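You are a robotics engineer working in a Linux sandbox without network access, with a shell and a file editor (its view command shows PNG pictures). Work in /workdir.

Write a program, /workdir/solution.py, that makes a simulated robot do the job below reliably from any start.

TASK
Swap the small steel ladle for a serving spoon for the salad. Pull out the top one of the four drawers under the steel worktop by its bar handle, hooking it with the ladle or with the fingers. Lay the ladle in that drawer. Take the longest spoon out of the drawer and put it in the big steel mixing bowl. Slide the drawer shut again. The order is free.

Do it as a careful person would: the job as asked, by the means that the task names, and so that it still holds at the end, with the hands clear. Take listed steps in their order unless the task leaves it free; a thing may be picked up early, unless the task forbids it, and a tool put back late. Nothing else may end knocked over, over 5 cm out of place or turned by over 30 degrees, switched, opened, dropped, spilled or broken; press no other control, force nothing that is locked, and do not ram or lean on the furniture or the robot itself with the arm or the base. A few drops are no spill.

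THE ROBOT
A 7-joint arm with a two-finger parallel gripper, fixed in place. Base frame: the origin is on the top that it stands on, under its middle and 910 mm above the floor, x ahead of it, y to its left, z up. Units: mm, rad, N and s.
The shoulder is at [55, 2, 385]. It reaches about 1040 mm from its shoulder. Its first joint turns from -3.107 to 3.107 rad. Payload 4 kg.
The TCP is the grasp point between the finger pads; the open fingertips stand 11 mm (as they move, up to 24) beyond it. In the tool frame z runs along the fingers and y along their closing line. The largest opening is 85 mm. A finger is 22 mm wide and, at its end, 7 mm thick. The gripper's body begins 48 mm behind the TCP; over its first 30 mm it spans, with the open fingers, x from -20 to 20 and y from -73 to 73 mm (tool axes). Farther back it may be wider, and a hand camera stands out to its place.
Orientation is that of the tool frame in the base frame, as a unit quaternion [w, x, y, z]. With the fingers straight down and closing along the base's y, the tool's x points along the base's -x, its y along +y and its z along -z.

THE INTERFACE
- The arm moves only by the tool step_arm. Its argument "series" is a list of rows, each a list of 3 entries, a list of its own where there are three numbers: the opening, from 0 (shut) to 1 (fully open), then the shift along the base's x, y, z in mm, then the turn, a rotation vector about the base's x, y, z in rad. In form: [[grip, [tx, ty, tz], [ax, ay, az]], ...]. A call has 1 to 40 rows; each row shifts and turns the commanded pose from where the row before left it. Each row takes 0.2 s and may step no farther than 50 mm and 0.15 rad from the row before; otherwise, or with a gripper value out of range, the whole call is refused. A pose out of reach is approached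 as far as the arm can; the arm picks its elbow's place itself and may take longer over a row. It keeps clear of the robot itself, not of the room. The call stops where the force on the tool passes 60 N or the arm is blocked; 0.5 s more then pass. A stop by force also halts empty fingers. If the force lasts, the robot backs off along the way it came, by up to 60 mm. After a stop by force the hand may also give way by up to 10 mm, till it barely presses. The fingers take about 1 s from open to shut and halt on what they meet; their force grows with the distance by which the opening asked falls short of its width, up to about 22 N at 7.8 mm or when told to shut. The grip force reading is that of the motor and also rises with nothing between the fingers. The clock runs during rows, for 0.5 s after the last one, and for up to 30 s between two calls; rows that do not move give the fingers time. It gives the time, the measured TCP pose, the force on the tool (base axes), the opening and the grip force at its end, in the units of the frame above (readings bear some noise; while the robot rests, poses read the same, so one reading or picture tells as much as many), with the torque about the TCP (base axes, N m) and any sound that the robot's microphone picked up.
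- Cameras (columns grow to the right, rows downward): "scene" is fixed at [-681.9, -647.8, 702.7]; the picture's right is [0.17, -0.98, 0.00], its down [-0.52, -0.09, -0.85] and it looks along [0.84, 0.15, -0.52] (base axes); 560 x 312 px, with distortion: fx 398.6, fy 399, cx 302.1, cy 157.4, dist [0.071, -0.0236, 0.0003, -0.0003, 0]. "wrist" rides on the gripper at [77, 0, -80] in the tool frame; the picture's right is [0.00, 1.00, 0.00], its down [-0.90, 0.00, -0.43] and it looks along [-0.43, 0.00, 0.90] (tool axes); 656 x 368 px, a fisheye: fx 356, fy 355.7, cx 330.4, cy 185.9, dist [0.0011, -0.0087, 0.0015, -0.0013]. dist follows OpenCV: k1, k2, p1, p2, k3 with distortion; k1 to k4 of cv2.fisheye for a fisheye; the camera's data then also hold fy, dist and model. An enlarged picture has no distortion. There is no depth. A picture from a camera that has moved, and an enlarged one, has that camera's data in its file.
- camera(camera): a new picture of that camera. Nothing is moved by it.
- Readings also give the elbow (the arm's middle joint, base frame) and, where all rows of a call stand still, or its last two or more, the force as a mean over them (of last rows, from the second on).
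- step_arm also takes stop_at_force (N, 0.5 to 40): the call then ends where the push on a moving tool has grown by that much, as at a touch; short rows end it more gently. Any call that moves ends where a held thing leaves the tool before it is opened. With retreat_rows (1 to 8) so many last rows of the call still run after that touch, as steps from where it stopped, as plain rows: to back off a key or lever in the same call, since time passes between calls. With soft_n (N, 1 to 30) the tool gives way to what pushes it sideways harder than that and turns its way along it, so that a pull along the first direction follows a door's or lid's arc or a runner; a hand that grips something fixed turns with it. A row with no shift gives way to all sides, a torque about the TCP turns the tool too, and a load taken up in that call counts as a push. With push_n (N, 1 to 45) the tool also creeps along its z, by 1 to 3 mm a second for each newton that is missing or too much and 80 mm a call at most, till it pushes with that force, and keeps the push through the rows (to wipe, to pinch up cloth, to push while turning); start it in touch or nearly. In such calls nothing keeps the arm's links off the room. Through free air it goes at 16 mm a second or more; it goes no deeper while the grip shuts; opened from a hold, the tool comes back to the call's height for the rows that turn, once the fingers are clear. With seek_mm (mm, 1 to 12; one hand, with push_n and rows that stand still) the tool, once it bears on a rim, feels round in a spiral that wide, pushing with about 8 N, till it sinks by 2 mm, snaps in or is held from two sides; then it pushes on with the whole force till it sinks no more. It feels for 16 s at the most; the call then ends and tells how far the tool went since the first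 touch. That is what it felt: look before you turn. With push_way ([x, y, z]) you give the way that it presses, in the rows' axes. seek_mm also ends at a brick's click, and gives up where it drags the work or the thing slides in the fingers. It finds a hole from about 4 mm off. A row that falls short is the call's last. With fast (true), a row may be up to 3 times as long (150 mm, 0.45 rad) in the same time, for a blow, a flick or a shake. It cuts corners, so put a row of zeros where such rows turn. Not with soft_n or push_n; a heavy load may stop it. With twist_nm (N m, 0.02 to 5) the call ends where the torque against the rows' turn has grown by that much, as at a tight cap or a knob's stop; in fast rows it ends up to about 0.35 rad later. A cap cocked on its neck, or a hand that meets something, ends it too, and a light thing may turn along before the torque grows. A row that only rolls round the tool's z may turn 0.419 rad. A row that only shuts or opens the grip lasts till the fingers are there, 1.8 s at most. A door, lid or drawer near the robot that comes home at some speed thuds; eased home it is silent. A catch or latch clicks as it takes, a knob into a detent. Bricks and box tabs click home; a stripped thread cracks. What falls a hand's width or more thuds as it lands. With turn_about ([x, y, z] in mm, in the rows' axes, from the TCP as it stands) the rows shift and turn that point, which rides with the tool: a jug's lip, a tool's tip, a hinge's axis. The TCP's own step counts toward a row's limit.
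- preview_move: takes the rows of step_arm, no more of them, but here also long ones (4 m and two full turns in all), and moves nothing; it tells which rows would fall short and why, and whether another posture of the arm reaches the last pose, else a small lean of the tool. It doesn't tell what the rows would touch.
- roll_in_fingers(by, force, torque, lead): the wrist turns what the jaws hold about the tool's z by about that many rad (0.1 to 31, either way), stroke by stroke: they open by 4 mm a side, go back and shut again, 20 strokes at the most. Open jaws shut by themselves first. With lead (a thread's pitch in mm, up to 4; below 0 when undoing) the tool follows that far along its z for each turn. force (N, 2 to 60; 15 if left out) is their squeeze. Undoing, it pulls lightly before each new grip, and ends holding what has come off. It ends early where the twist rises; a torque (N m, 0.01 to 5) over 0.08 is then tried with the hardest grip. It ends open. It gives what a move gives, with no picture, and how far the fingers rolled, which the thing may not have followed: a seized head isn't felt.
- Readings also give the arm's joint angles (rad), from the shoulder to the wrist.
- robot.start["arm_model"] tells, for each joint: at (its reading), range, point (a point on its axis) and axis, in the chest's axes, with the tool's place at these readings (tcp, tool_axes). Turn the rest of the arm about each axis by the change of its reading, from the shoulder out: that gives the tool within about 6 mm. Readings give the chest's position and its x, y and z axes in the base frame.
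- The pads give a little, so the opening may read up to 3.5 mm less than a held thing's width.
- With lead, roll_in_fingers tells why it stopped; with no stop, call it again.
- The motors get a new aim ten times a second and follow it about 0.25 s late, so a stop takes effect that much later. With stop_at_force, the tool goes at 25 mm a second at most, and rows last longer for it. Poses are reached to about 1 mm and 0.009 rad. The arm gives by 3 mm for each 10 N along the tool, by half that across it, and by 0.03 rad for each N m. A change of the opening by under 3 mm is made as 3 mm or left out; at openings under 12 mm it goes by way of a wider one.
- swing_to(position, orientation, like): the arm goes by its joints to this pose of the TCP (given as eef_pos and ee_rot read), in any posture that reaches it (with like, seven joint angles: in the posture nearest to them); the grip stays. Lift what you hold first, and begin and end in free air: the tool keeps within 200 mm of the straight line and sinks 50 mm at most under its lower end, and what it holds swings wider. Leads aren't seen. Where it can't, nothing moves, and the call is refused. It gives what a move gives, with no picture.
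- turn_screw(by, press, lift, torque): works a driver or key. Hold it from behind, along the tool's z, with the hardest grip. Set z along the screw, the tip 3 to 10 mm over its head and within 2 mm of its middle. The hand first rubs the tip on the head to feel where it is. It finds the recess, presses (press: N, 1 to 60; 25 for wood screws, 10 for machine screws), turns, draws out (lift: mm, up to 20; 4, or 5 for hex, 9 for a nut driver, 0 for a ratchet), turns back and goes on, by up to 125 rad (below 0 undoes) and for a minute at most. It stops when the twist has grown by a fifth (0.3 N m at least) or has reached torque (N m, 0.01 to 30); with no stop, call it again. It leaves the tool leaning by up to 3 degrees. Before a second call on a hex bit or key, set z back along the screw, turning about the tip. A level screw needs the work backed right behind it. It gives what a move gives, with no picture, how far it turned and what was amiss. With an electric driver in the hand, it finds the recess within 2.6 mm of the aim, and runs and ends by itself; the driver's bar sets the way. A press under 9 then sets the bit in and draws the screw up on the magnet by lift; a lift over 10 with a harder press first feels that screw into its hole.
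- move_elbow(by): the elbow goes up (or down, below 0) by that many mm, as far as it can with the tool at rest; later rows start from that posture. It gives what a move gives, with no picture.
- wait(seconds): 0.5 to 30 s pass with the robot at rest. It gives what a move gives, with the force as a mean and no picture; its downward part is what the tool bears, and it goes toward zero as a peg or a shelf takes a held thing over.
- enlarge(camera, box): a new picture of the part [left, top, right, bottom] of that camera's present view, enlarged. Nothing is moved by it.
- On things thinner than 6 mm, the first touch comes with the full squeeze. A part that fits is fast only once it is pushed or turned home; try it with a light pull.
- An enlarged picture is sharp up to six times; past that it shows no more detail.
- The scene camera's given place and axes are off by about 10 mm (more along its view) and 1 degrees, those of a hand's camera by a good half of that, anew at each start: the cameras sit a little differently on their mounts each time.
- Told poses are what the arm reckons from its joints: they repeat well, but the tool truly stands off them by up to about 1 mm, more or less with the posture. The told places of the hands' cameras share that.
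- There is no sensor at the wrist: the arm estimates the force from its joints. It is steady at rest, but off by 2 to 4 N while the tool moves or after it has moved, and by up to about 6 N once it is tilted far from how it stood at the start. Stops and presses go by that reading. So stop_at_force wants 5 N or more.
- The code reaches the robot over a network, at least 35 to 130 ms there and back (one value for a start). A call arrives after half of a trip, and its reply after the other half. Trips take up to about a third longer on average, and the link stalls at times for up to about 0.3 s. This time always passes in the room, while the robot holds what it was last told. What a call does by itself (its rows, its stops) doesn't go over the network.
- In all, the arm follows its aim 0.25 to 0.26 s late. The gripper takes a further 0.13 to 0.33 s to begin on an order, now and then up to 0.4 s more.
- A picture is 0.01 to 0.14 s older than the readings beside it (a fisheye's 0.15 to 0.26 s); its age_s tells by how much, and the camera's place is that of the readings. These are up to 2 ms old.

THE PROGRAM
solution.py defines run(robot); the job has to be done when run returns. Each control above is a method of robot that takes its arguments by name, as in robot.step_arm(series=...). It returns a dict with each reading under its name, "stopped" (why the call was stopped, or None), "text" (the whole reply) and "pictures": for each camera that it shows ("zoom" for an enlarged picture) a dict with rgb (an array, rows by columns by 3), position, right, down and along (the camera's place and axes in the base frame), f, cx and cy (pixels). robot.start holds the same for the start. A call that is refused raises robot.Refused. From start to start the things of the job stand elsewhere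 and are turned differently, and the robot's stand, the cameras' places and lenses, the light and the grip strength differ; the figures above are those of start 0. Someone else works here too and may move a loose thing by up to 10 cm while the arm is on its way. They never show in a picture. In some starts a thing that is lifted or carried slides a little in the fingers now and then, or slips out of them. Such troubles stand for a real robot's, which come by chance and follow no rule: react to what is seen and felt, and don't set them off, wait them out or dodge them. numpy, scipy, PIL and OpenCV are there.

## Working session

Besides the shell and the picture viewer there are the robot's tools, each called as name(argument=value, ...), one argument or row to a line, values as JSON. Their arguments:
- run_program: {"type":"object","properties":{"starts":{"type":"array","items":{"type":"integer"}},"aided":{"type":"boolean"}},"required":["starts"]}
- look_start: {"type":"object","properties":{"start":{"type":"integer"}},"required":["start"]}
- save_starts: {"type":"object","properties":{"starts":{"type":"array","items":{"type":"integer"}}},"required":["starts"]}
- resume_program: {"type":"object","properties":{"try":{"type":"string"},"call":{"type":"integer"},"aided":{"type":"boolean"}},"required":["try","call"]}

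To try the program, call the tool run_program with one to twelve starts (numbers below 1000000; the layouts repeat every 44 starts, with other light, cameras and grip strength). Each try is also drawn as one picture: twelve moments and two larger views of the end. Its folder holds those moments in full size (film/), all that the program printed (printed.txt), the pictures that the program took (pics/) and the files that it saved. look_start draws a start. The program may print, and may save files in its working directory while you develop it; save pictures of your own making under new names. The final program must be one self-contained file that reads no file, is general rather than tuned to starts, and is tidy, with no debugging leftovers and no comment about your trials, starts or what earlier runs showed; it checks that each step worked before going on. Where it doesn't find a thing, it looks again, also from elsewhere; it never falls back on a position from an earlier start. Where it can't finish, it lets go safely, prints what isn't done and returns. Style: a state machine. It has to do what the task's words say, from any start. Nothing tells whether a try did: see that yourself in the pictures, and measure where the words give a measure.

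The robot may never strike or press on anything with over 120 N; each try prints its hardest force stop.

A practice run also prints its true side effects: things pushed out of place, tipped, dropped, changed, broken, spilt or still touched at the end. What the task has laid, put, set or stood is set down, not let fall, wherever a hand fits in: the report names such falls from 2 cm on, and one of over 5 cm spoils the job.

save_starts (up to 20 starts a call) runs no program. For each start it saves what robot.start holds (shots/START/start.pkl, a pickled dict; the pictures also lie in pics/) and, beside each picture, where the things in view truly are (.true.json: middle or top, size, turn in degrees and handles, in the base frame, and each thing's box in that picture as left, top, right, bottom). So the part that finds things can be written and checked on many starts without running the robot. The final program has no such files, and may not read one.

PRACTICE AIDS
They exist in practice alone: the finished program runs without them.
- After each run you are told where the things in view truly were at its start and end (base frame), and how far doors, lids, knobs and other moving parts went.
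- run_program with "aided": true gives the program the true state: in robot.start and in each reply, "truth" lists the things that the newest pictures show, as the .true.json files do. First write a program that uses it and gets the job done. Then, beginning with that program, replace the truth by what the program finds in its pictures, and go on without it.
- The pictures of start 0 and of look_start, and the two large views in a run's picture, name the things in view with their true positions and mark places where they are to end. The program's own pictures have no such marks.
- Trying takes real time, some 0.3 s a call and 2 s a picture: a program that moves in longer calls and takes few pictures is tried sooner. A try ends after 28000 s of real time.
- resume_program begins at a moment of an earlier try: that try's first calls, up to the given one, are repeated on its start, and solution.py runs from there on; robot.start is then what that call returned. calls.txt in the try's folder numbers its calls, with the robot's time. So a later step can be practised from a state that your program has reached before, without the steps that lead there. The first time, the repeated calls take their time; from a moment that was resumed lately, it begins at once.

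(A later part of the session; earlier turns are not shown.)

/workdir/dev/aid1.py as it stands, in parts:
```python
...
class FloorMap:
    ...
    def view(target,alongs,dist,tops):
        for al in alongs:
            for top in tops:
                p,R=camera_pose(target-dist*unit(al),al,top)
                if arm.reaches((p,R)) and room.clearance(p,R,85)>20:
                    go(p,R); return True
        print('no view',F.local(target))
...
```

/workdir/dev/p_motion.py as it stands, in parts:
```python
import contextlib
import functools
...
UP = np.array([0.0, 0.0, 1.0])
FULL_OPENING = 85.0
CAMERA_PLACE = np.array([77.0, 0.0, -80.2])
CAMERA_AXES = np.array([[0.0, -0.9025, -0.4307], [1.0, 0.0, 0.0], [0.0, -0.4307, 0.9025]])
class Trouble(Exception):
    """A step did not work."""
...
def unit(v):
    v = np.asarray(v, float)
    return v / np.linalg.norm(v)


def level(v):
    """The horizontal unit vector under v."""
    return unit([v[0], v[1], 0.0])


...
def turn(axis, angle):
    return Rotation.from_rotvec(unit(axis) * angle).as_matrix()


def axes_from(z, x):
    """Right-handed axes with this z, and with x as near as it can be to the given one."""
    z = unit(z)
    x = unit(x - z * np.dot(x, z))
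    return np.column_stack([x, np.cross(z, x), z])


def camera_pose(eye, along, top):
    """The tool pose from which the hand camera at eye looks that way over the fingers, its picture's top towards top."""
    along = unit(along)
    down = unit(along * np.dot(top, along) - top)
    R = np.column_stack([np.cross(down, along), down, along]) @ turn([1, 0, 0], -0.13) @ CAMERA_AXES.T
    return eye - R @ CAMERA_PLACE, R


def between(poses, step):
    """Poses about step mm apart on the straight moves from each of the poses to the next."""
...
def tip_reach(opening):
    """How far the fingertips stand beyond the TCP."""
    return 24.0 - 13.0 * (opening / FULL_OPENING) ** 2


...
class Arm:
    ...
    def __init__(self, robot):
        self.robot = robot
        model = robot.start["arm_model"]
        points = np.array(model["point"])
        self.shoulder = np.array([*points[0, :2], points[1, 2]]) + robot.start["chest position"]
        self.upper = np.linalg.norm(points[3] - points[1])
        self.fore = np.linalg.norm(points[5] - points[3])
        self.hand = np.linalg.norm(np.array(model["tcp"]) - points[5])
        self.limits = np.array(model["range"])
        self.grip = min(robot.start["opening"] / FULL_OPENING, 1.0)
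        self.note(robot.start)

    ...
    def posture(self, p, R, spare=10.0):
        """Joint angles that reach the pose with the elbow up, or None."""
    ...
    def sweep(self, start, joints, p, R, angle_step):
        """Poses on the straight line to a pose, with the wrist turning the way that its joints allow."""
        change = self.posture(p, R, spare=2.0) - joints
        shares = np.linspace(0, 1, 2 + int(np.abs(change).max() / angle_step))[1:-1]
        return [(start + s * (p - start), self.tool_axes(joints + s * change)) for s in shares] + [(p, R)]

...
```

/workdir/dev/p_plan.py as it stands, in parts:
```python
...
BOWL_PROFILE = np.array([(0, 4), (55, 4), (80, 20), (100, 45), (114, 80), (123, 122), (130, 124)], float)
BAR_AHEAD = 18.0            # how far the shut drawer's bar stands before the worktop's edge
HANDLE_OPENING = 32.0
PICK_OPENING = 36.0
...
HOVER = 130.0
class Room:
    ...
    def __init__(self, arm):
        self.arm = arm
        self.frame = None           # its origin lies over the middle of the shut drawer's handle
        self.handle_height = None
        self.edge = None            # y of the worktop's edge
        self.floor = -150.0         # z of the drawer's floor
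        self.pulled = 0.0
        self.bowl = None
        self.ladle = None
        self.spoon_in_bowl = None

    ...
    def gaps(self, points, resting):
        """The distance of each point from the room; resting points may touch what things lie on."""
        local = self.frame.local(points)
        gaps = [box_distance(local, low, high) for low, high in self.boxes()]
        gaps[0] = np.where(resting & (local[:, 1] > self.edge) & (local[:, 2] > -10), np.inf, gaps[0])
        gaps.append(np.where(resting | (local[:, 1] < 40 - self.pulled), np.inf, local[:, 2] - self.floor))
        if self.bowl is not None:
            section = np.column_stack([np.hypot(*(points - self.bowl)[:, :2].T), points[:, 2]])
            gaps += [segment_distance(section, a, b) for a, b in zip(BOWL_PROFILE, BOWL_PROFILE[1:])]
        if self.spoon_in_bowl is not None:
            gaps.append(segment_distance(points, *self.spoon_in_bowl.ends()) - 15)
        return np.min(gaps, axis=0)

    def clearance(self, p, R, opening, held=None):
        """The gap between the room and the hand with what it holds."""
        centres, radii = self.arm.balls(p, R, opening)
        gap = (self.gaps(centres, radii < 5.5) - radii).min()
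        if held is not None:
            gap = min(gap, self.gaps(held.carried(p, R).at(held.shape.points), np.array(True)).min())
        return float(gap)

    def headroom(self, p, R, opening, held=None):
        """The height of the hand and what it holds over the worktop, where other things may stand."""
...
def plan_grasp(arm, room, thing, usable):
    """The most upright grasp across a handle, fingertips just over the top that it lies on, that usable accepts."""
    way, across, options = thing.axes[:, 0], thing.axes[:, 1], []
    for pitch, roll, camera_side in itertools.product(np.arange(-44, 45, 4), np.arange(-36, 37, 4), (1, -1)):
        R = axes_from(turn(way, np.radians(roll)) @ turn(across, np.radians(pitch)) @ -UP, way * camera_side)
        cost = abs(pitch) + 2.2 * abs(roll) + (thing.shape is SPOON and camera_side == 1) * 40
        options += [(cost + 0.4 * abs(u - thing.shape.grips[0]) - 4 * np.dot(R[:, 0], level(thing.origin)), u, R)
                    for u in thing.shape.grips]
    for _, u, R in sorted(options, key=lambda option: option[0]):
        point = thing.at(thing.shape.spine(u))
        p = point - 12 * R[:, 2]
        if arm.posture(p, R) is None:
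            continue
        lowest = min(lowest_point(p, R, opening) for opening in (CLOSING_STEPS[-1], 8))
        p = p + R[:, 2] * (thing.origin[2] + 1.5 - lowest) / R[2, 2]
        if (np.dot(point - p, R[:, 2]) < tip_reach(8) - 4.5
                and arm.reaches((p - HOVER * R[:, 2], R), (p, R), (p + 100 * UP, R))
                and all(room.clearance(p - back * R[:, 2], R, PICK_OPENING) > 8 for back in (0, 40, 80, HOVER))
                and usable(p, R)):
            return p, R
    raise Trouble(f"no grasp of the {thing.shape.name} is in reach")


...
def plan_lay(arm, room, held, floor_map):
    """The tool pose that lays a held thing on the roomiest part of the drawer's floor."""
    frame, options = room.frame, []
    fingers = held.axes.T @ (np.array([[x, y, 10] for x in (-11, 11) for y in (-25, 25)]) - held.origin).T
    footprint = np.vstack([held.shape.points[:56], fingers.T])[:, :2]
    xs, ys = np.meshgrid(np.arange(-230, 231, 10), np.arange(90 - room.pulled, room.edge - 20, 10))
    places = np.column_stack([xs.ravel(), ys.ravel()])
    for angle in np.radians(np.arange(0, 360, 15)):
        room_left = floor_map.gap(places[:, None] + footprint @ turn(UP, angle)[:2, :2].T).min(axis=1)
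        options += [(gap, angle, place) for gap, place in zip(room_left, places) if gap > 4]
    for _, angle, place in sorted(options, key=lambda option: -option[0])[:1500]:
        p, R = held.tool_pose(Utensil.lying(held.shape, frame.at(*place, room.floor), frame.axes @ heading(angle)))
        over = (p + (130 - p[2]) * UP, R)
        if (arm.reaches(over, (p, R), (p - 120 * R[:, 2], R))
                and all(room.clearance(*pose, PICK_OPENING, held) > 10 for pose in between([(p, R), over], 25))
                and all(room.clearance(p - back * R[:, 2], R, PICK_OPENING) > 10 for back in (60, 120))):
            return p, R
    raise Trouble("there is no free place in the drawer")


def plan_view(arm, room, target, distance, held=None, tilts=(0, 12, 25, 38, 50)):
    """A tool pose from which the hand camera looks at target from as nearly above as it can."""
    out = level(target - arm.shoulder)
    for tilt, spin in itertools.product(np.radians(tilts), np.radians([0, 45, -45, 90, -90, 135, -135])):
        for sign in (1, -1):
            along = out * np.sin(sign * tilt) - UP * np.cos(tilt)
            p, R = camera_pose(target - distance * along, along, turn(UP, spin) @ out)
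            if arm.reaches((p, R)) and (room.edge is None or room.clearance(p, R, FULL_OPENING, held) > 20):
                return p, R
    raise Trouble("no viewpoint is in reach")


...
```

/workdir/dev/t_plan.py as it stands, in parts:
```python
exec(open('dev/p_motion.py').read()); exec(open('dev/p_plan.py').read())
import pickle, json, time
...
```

View /workdir/dev/m.png

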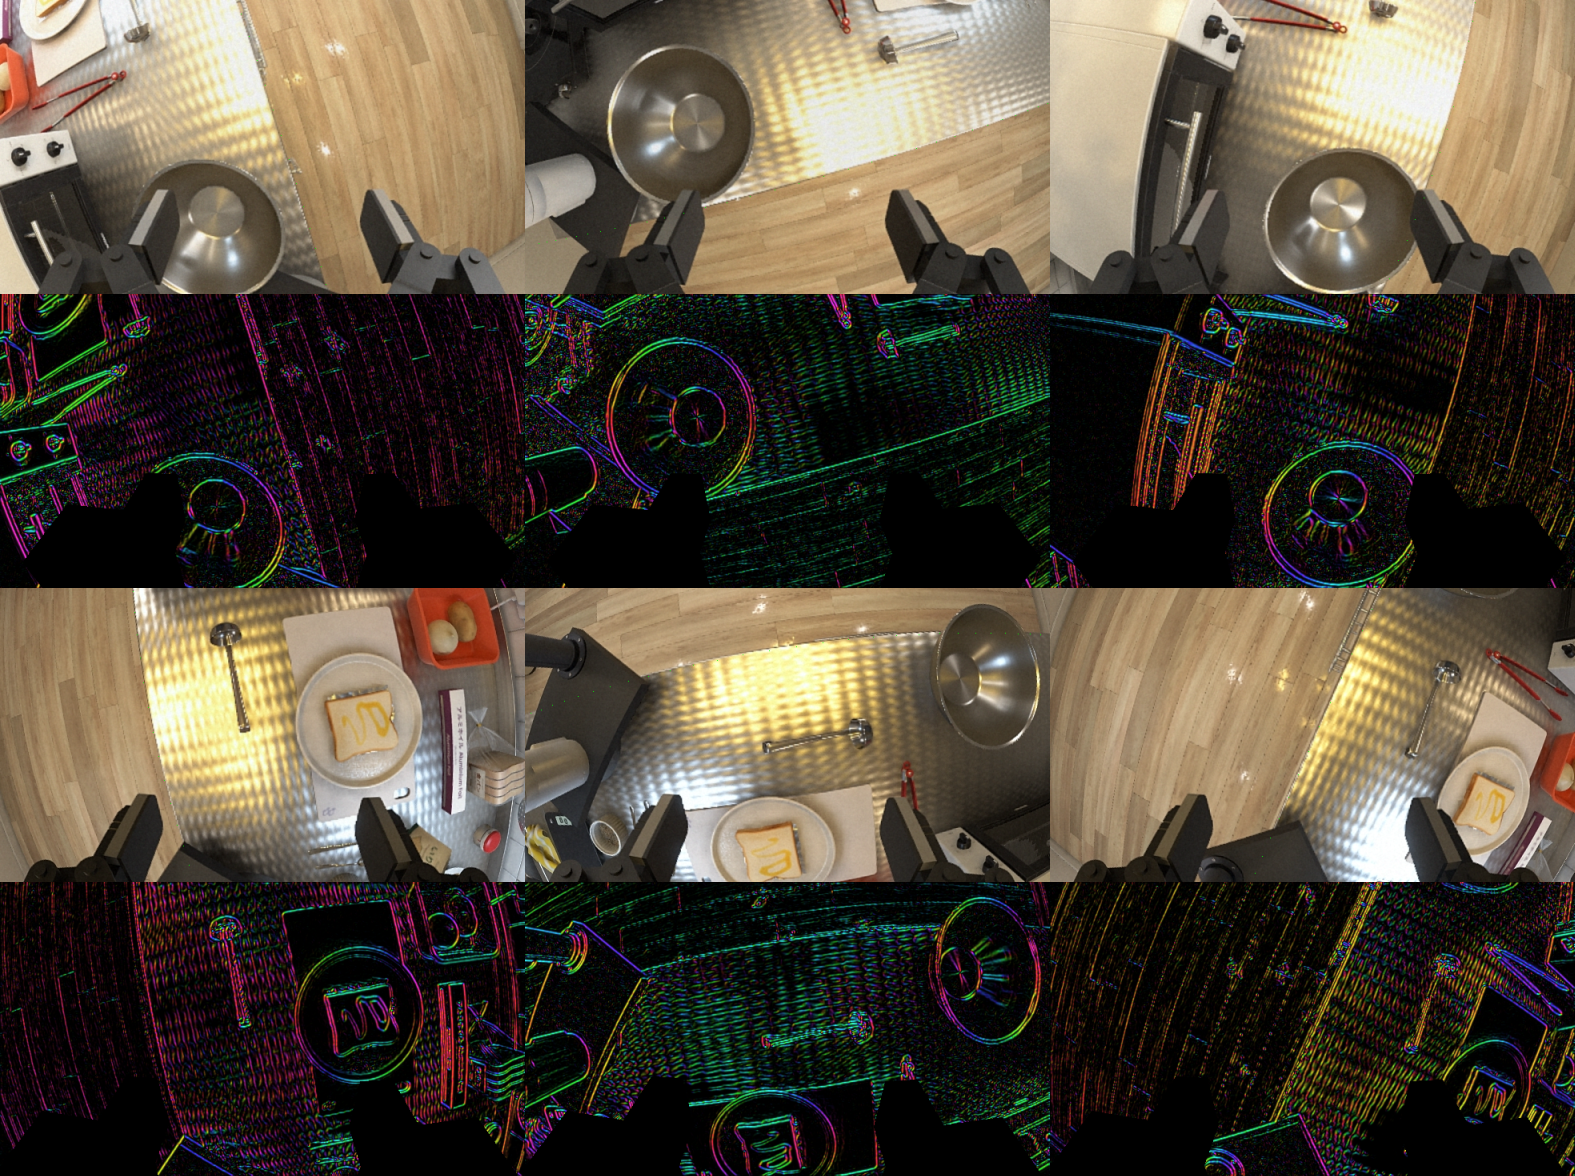

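```bash
cd /workdir; df -h . | tail -1; du -sh runs; python - <<'E'
s=open('dev/p_plan.py').read()
a=s.index('def plan_view(')
s=s[:a]+'''def plan_view(arm, room, target, distance, way=-UP):
    """A tool pose from which the hand camera looks at target as nearly this way as it can."""
    out, options = level(target - arm.shoulder), []
    for lean, spin in itertools.product((0, 0.2, -0.2, 0.4, -0.4, 0.65, 0.9, 1.2), np.radians(np.arange(0, 360, 20))):
        along = unit(unit(way) + lean * out)
        p, R = camera_pose(target - distance * along, along, turn(along, spin) @ axes_from(along, UP + out)[:, 0])
        joints = arm.posture(p, R)
        if joints is not None:
            options.append((8 * abs(lean) + 0.6 * abs(joints[4]) + 0.25 * abs(joints[6] - arm.joints[6])
                            + 2 * max(0.7 - joints[5], 0), p, R))
    for _, p, R in sorted(options, key=lambda option: option[0]):
        if room.clearance(p, R, FULL_OPENING) > 30 and room.headroom(p, R, FULL_OPENING) > 90:
            return p, R
    return None


def plan_route(arm, room, p, R, held=None):
    """Poses to travel through to a pose: straight where that is clear, else up, over and down."""
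    def margins(poses):
        return np.min([(room.clearance(*pose, arm.opening, held), room.headroom(*pose, arm.opening, held))
                       for pose in poses], axis=0)

    ends, routes = [(arm.p, arm.R), (p, R)], []
    for height in (-np.inf, 60, 130, 200, 270, 340, 410):
        start, goal = (np.array([*point[:2], max(point[2], height)]) for point in (arm.p, p))
        joints = arm.posture(start, arm.R, spare=0.0) if start[2] > arm.p[2] else arm.joints
        if joints is None or arm.posture(goal, R, spare=2.0) is None:
            continue
        across = [(start, arm.R)] + arm.sweep(start, joints, goal, R, 0.15)
        routes.append((margins(between(ends[:1] + across + ends[1:], 25)), [(start, arm.R), (goal, R), (p, R)]))
        if np.all(routes[-1][0] > np.minimum(margins(ends) - 3, (25, 90))):
            return routes[-1][1]
    for margin, route in routes:
        if np.all(margin > np.minimum(margins(ends) - 3, (10, 60))):
            return route
    raise Trouble("no way there is clear")
'''
s=s.replace('''np.arange(-36, 37, 4), (1, -1)):''','''np.arange(-40, 41, 4), (1, -1)):''')
s=s.replace('''    for _, u, R in sorted(options, key=lambda option: option[0]):
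        point = thing.at''','''    for margin, (_, u, R) in itertools.product((8, 4), sorted(options, key=lambda option: option[0])):
        point = thing.at''')
s=s.replace("R, PICK_OPENING) > 8 for back in (0, 40, 80, HOVER))","R, PICK_OPENING) > margin for back in (0, 40, 80, HOVER))")
s=s.replace("BAR_AHEAD = 18.0 ","FLOOR = -150.0              # z of the top drawer's floor\nBAR_AHEAD = 18.0 ")
s=s.replace("        self.floor = -150.0         # z of the drawer's floor\n","").replace("self.floor)","FLOOR)").replace("room.floor","FLOOR")
open('dev/p_plan.py','w').write(s)
E
cat > dev/p_see.py <<'E'


# ---------------------------------------------------------------- pictures

class Outline:
    """Points along curves, each with the curve's direction there and the number of the part that it belongs to."""

    def __init__(self, *parts, spacing=4.0):
        rows = []
        for number, curves in enumerate(parts):
            for curve in map(np.array, curves):
                run = np.append(0, np.cumsum(np.linalg.norm(np.diff(curve, axis=0), axis=1)))
                marks = np.linspace(0, run[-1], int(run[-1] / spacing) + 2)
                knots = np.column_stack([np.interp(marks, run, column) for column in curve.T])
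                steps = np.diff(knots, axis=0)
                rows.append(np.column_stack([knots[1:] - steps / 2, steps / np.linalg.norm(steps, axis=1)[:, None],
                                             np.full(len(steps), number)]))
        rows = np.vstack(rows).astype(np.float32)
        self.points, self.tangents = rows[:, :3], rows[:, 3:6]
        self.members = np.float32(rows[:, 6:] == np.arange(len(parts)))


def arc(centre, axes, radius, span=np.pi):
    """Points of a circle round the z of these axes, within span of their x."""
    angles = np.linspace(-span, span, 49)
    return centre + radius * np.column_stack([np.cos(angles), np.sin(angles)]) @ axes[:, :2].T


def edge_tensor(image):
    """The gradient at twice its angle, so that both sides of a line add up; its length is the edge's energy."""
    gx, gy = (cv2.Scharr(image, cv2.CV_32F, *order) / 32 for order in ((1, 0), (0, 1)))
    tensor = cv2.GaussianBlur(np.dstack([(gx * gx - gy * gy).mean(2), (2 * gx * gy).mean(2)]), (0, 0), 0.6)
    return tensor, np.linalg.norm(tensor, axis=2)


class Picture:
    """A picture of the hand camera, turned into a field that tells where sharp edges are and how they run."""

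    def __init__(self, data, mount, opening):
        self.data = data
        self.told_axes = np.column_stack([data[name] for name in ("right", "down", "along")])
        self.R = self.told_axes @ CAMERA_AXES.T
        self.p = data["position"] - self.R @ CAMERA_PLACE
        self.set_mount(mount)
        light = cv2.GaussianBlur(np.log(data["rgb"].astype(np.float32) + 12), (0, 0), 0.7)
        self.texture = np.clip((light - cv2.GaussianBlur(light, (0, 0), 3)).mean(2), -0.1, 0.1)
        tensor, energy = edge_tensor(light)
        _, detail = edge_tensor(light - 0.85 * cv2.GaussianBlur(light, (0, 0), 1.9))
        self.sharpness = detail / (detail + max(6 * np.median(detail), 1e-4))
        field = tensor * (self.sharpness / (cv2.dilate(energy, np.ones((3, 3))) + 1e-9))[..., None]
        self.fields = {0: np.dstack([field, np.ones_like(energy)])}
        if opening is not None:
            self.hide_fingers(opening)

    def set_mount(self, mount):
        """Corrects the camera's told place by a shift and by a turn about the TCP, both in its own axes."""
        spin = Rotation.from_rotvec(self.told_axes @ mount[3:]).as_matrix()
        self.eye = np.float32(self.p + spin @ (self.data["position"] + self.told_axes @ mount[:3] - self.p))
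        self.axes = np.float32(spin @ self.told_axes)

    def project(self, points):
        data = self.data
        x, y, z = np.moveaxis((np.asarray(points, np.float32) - self.eye) @ self.axes, -1, 0)
        if data.get("model") == "fisheye":
            off_axis = np.hypot(x, y) + 1e-6
            angle = np.arctan2(off_axis, z)
            scale = angle * np.polyval(np.float32([*data["dist"][::-1], 1]), angle * angle) / off_axis
        else:
            scale = 1 / np.maximum(z, 1e-3)
        return data["cx"] + data["f"] * x * scale, data["cy"] + data.get("fy", data["f"]) * y * scale

    def ground(self, height):
        """Where the ray of each pixel of an enlarged picture comes down to this height."""
        v, u = np.indices(self.sharpness.shape, np.float32)
        rays = np.dstack([u - self.data["cx"], v - self.data["cy"], np.full_like(u, self.data["f"])]) @ self.axes.T
        return self.eye + rays * ((height - self.eye[2]) / np.minimum(rays[..., 2:], -1e-3))

    def only(self, mask):
        """A copy of the picture with all but these pixels out of view."""
        part = copy.copy(self)
        part.fields = {0: self.fields[0] * mask[..., None]}
        return part

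    def hide_fingers(self, opening):
        covered, half, tip = np.zeros(self.sharpness.shape, np.uint8), opening / 2, tip_reach(opening)
        for side, box in itertools.product((1, -1), (((-13, 13), (half - 1.5, half + 13), (tip - 40, tip + 1)),
                                                     ((-20, 20), (half - 8, half + 32), (tip - 64, tip - 34)))):
            corners = self.project(self.p + np.array(list(itertools.product(*box))) * [1, side, 1] @ self.R.T)
            cv2.fillConvexPoly(covered, cv2.convexHull(np.int32(np.clip(np.column_stack(corners), -1e4, 1e4))), 1)
        self.fields = self.only(covered == 0).fields

    def sample(self, image, u, v):
        u, v, shape = np.float32(u).reshape(-1, u.shape[-1]), np.float32(v).reshape(-1, u.shape[-1]), u.shape
        chunks = [cv2.remap(image, u[i:i + 30000], v[i:i + 30000], cv2.INTER_LINEAR) for i in range(0, len(u), 30000)]
        return np.concatenate(chunks).reshape(shape + image.shape[2:])

    def agreement(self, points, tangents, blur=0):
        """How well, from -1 to 1, an edge runs along each point's tangent, and whether the point is in view."""
        if blur not in self.fields:
            gain = np.float32([1 + blur / 2, 1 + blur / 2, 1])
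            self.fields[blur] = np.clip(cv2.GaussianBlur(self.fields[0], (0, 0), blur) * gain, -1, 1)
        u, v = self.project(points)
        du, dv = np.subtract(self.project(points + tangents), (u, v))
        a, b, seen = np.moveaxis(self.sample(self.fields[blur], u, v), -1, 0)
        return (a * (dv * dv - du * du) - b * 2 * du * dv) / (du * du + dv * dv + 1e-9), seen


def climb(score, start, steps):
    """The nearest peak of score, and its height."""
    start, steps = np.array(start, float), np.array(steps, float)
    simplex = np.vstack([np.zeros(len(start)), np.eye(len(start))])
    best = optimize.minimize(lambda x: -score(start + x * steps), simplex[0], method="Nelder-Mead",
                             options=dict(initial_simplex=simplex, xatol=0.05, fatol=1e-3, maxfev=300))
    return start + best.x * steps, -best.fun


def highest(found):
    return max(found, key=lambda peak: peak[1])


def grid(*ranges):
    """All combinations of values from these ranges, as rows."""
    return np.stack(np.meshgrid(*(np.arange(*r) for r in ranges), indexing="ij"), axis=-1).reshape(-1, len(ranges))


def peaks(scores, places, apart, count):
    """The indices of the best scores whose places lie apart from each other."""
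    found, left = [], np.array(scores, float)
    while len(found) < count and np.isfinite(left.max()):
        found.append(int(np.argmax(left)))
        left[np.linalg.norm(places - places[found[-1]], axis=1) < apart] = -np.inf
    return found


def match(pictures, model, origins, axes, slack=0.0):
    """For each origin, how well each part of a model placed there shows, give or take slack mm.

    A model gives its outline for the way to the eye. A part that is out of view counts as poor.
    """
    origins, total, seen = np.reshape(origins, (-1, 1, 3)), 0, 0
    for picture in pictures:
        to_eye = picture.eye - origins.mean(axis=(0, 1))
        outline = model(*np.round(unit(to_eye) @ axes, 1))
        blur = np.round(2 * slack * picture.data["f"] / np.linalg.norm(to_eye)) / 2
        found = picture.agreement(np.float32(origins + outline.points @ axes.T), np.float32(outline.tangents @ axes.T), blur)
        shares = np.array(found) @ (outline.members / outline.members.sum(axis=0))
        total, seen = total + shares[0], seen + shares[1]
    return total / np.maximum(seen, 0.6)


# ---------------------------------------------------------------- how the things look

@functools.lru_cache(maxsize=None)
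def finger_model(*_):
    return Outline([np.array(edge) * [1, side, 1] for side in (1, -1) for edge in (
        [(11, 48.8, -25), (11, 48.8, 5)], [(11, 43.75, -25), (11, 43.75, 5)], [(-11.2, 42.5, -22), (-11.2, 42.5, 5)],
        [(8.8, 43.5, 10.3), (8.8, 48, 10.3)], [(6, 42.5, 11.1), (-6, 42.5, 11.1)], [(11, 44, -26.5), (11, 48, -26.5)])],
        spacing=2)


# ---------------------------------------------------------------- finding things

def find_mount(pictures):
    """How the hand camera sits off its told place, from where the open fingers show in its pictures."""
    def score(shifts, roll, slack=0.0):
        total = 0
        for picture in pictures:
            picture.set_mount([0, 0, 0, 0, 0, roll])
            total = total + match([picture], finger_model, picture.p - shifts @ picture.told_axes.T, picture.R, slack)[:, 0]
        return total / len(pictures)

    shifts = grid((-14, 15), (-14, 15), (-20, 21, 2))
    best, quality = highest(climb(lambda x: score(x[:3], x[3])[0], [*shifts[i], roll], [0.5, 0.5, 1, 0.005])
                            for i in peaks(score(shifts, 0.0, 0.45), shifts, 3, 2) for roll in (-0.01, 0, 0.01))
    return np.array([*best[:3], 0, 0, best[3]]), quality


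def find_tilt(pair, mount):
    """The mount with the tilt that makes two pictures agree, taken downwards from one spot with a turn between."""
    points = (pair[0].eye * [1, 1, 0] + grid((-240, 240, 6), (-240, 240, 6), (0, 1))).reshape(80, 80, 3)

    def score(tilt):
        views = []
        for picture in pair:
            picture.set_mount([*mount[:3], *tilt, mount[5]])
            views.append(picture.sample(picture.texture * picture.fields[0][..., 2], *picture.project(points)))
        a, b = (view * (views[0] * views[1] != 0) for view in views)
        return np.sum(a * b) / np.sqrt(np.sum(a * a) * np.sum(b * b) + 1e-9)

    tilt, quality = climb(score, max(grid((-0.03, 0.031, 0.003), (-0.03, 0.031, 0.003)), key=score), [0.001, 0.001])
    return np.array([*mount[:3], *tilt, mount[5]]), quality
E
sed -n 1,12p dev/p_motion.py >/dev/null; sed -i 's/^import contextlib$/import collections\nimport contextlib\nimport copy\nimport enum/' dev/p_motion.py; head -12 dev/p_motion.py
```

```text
/dev/vda        252G  1.9G   80G   3% /
381M	runs
import collections
import contextlib
import copy
import enum
import functools
import itertools

import cv2
import numpy as np
from scipy import ndimage, optimize
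from scipy.spatial.transform import Rotation
```

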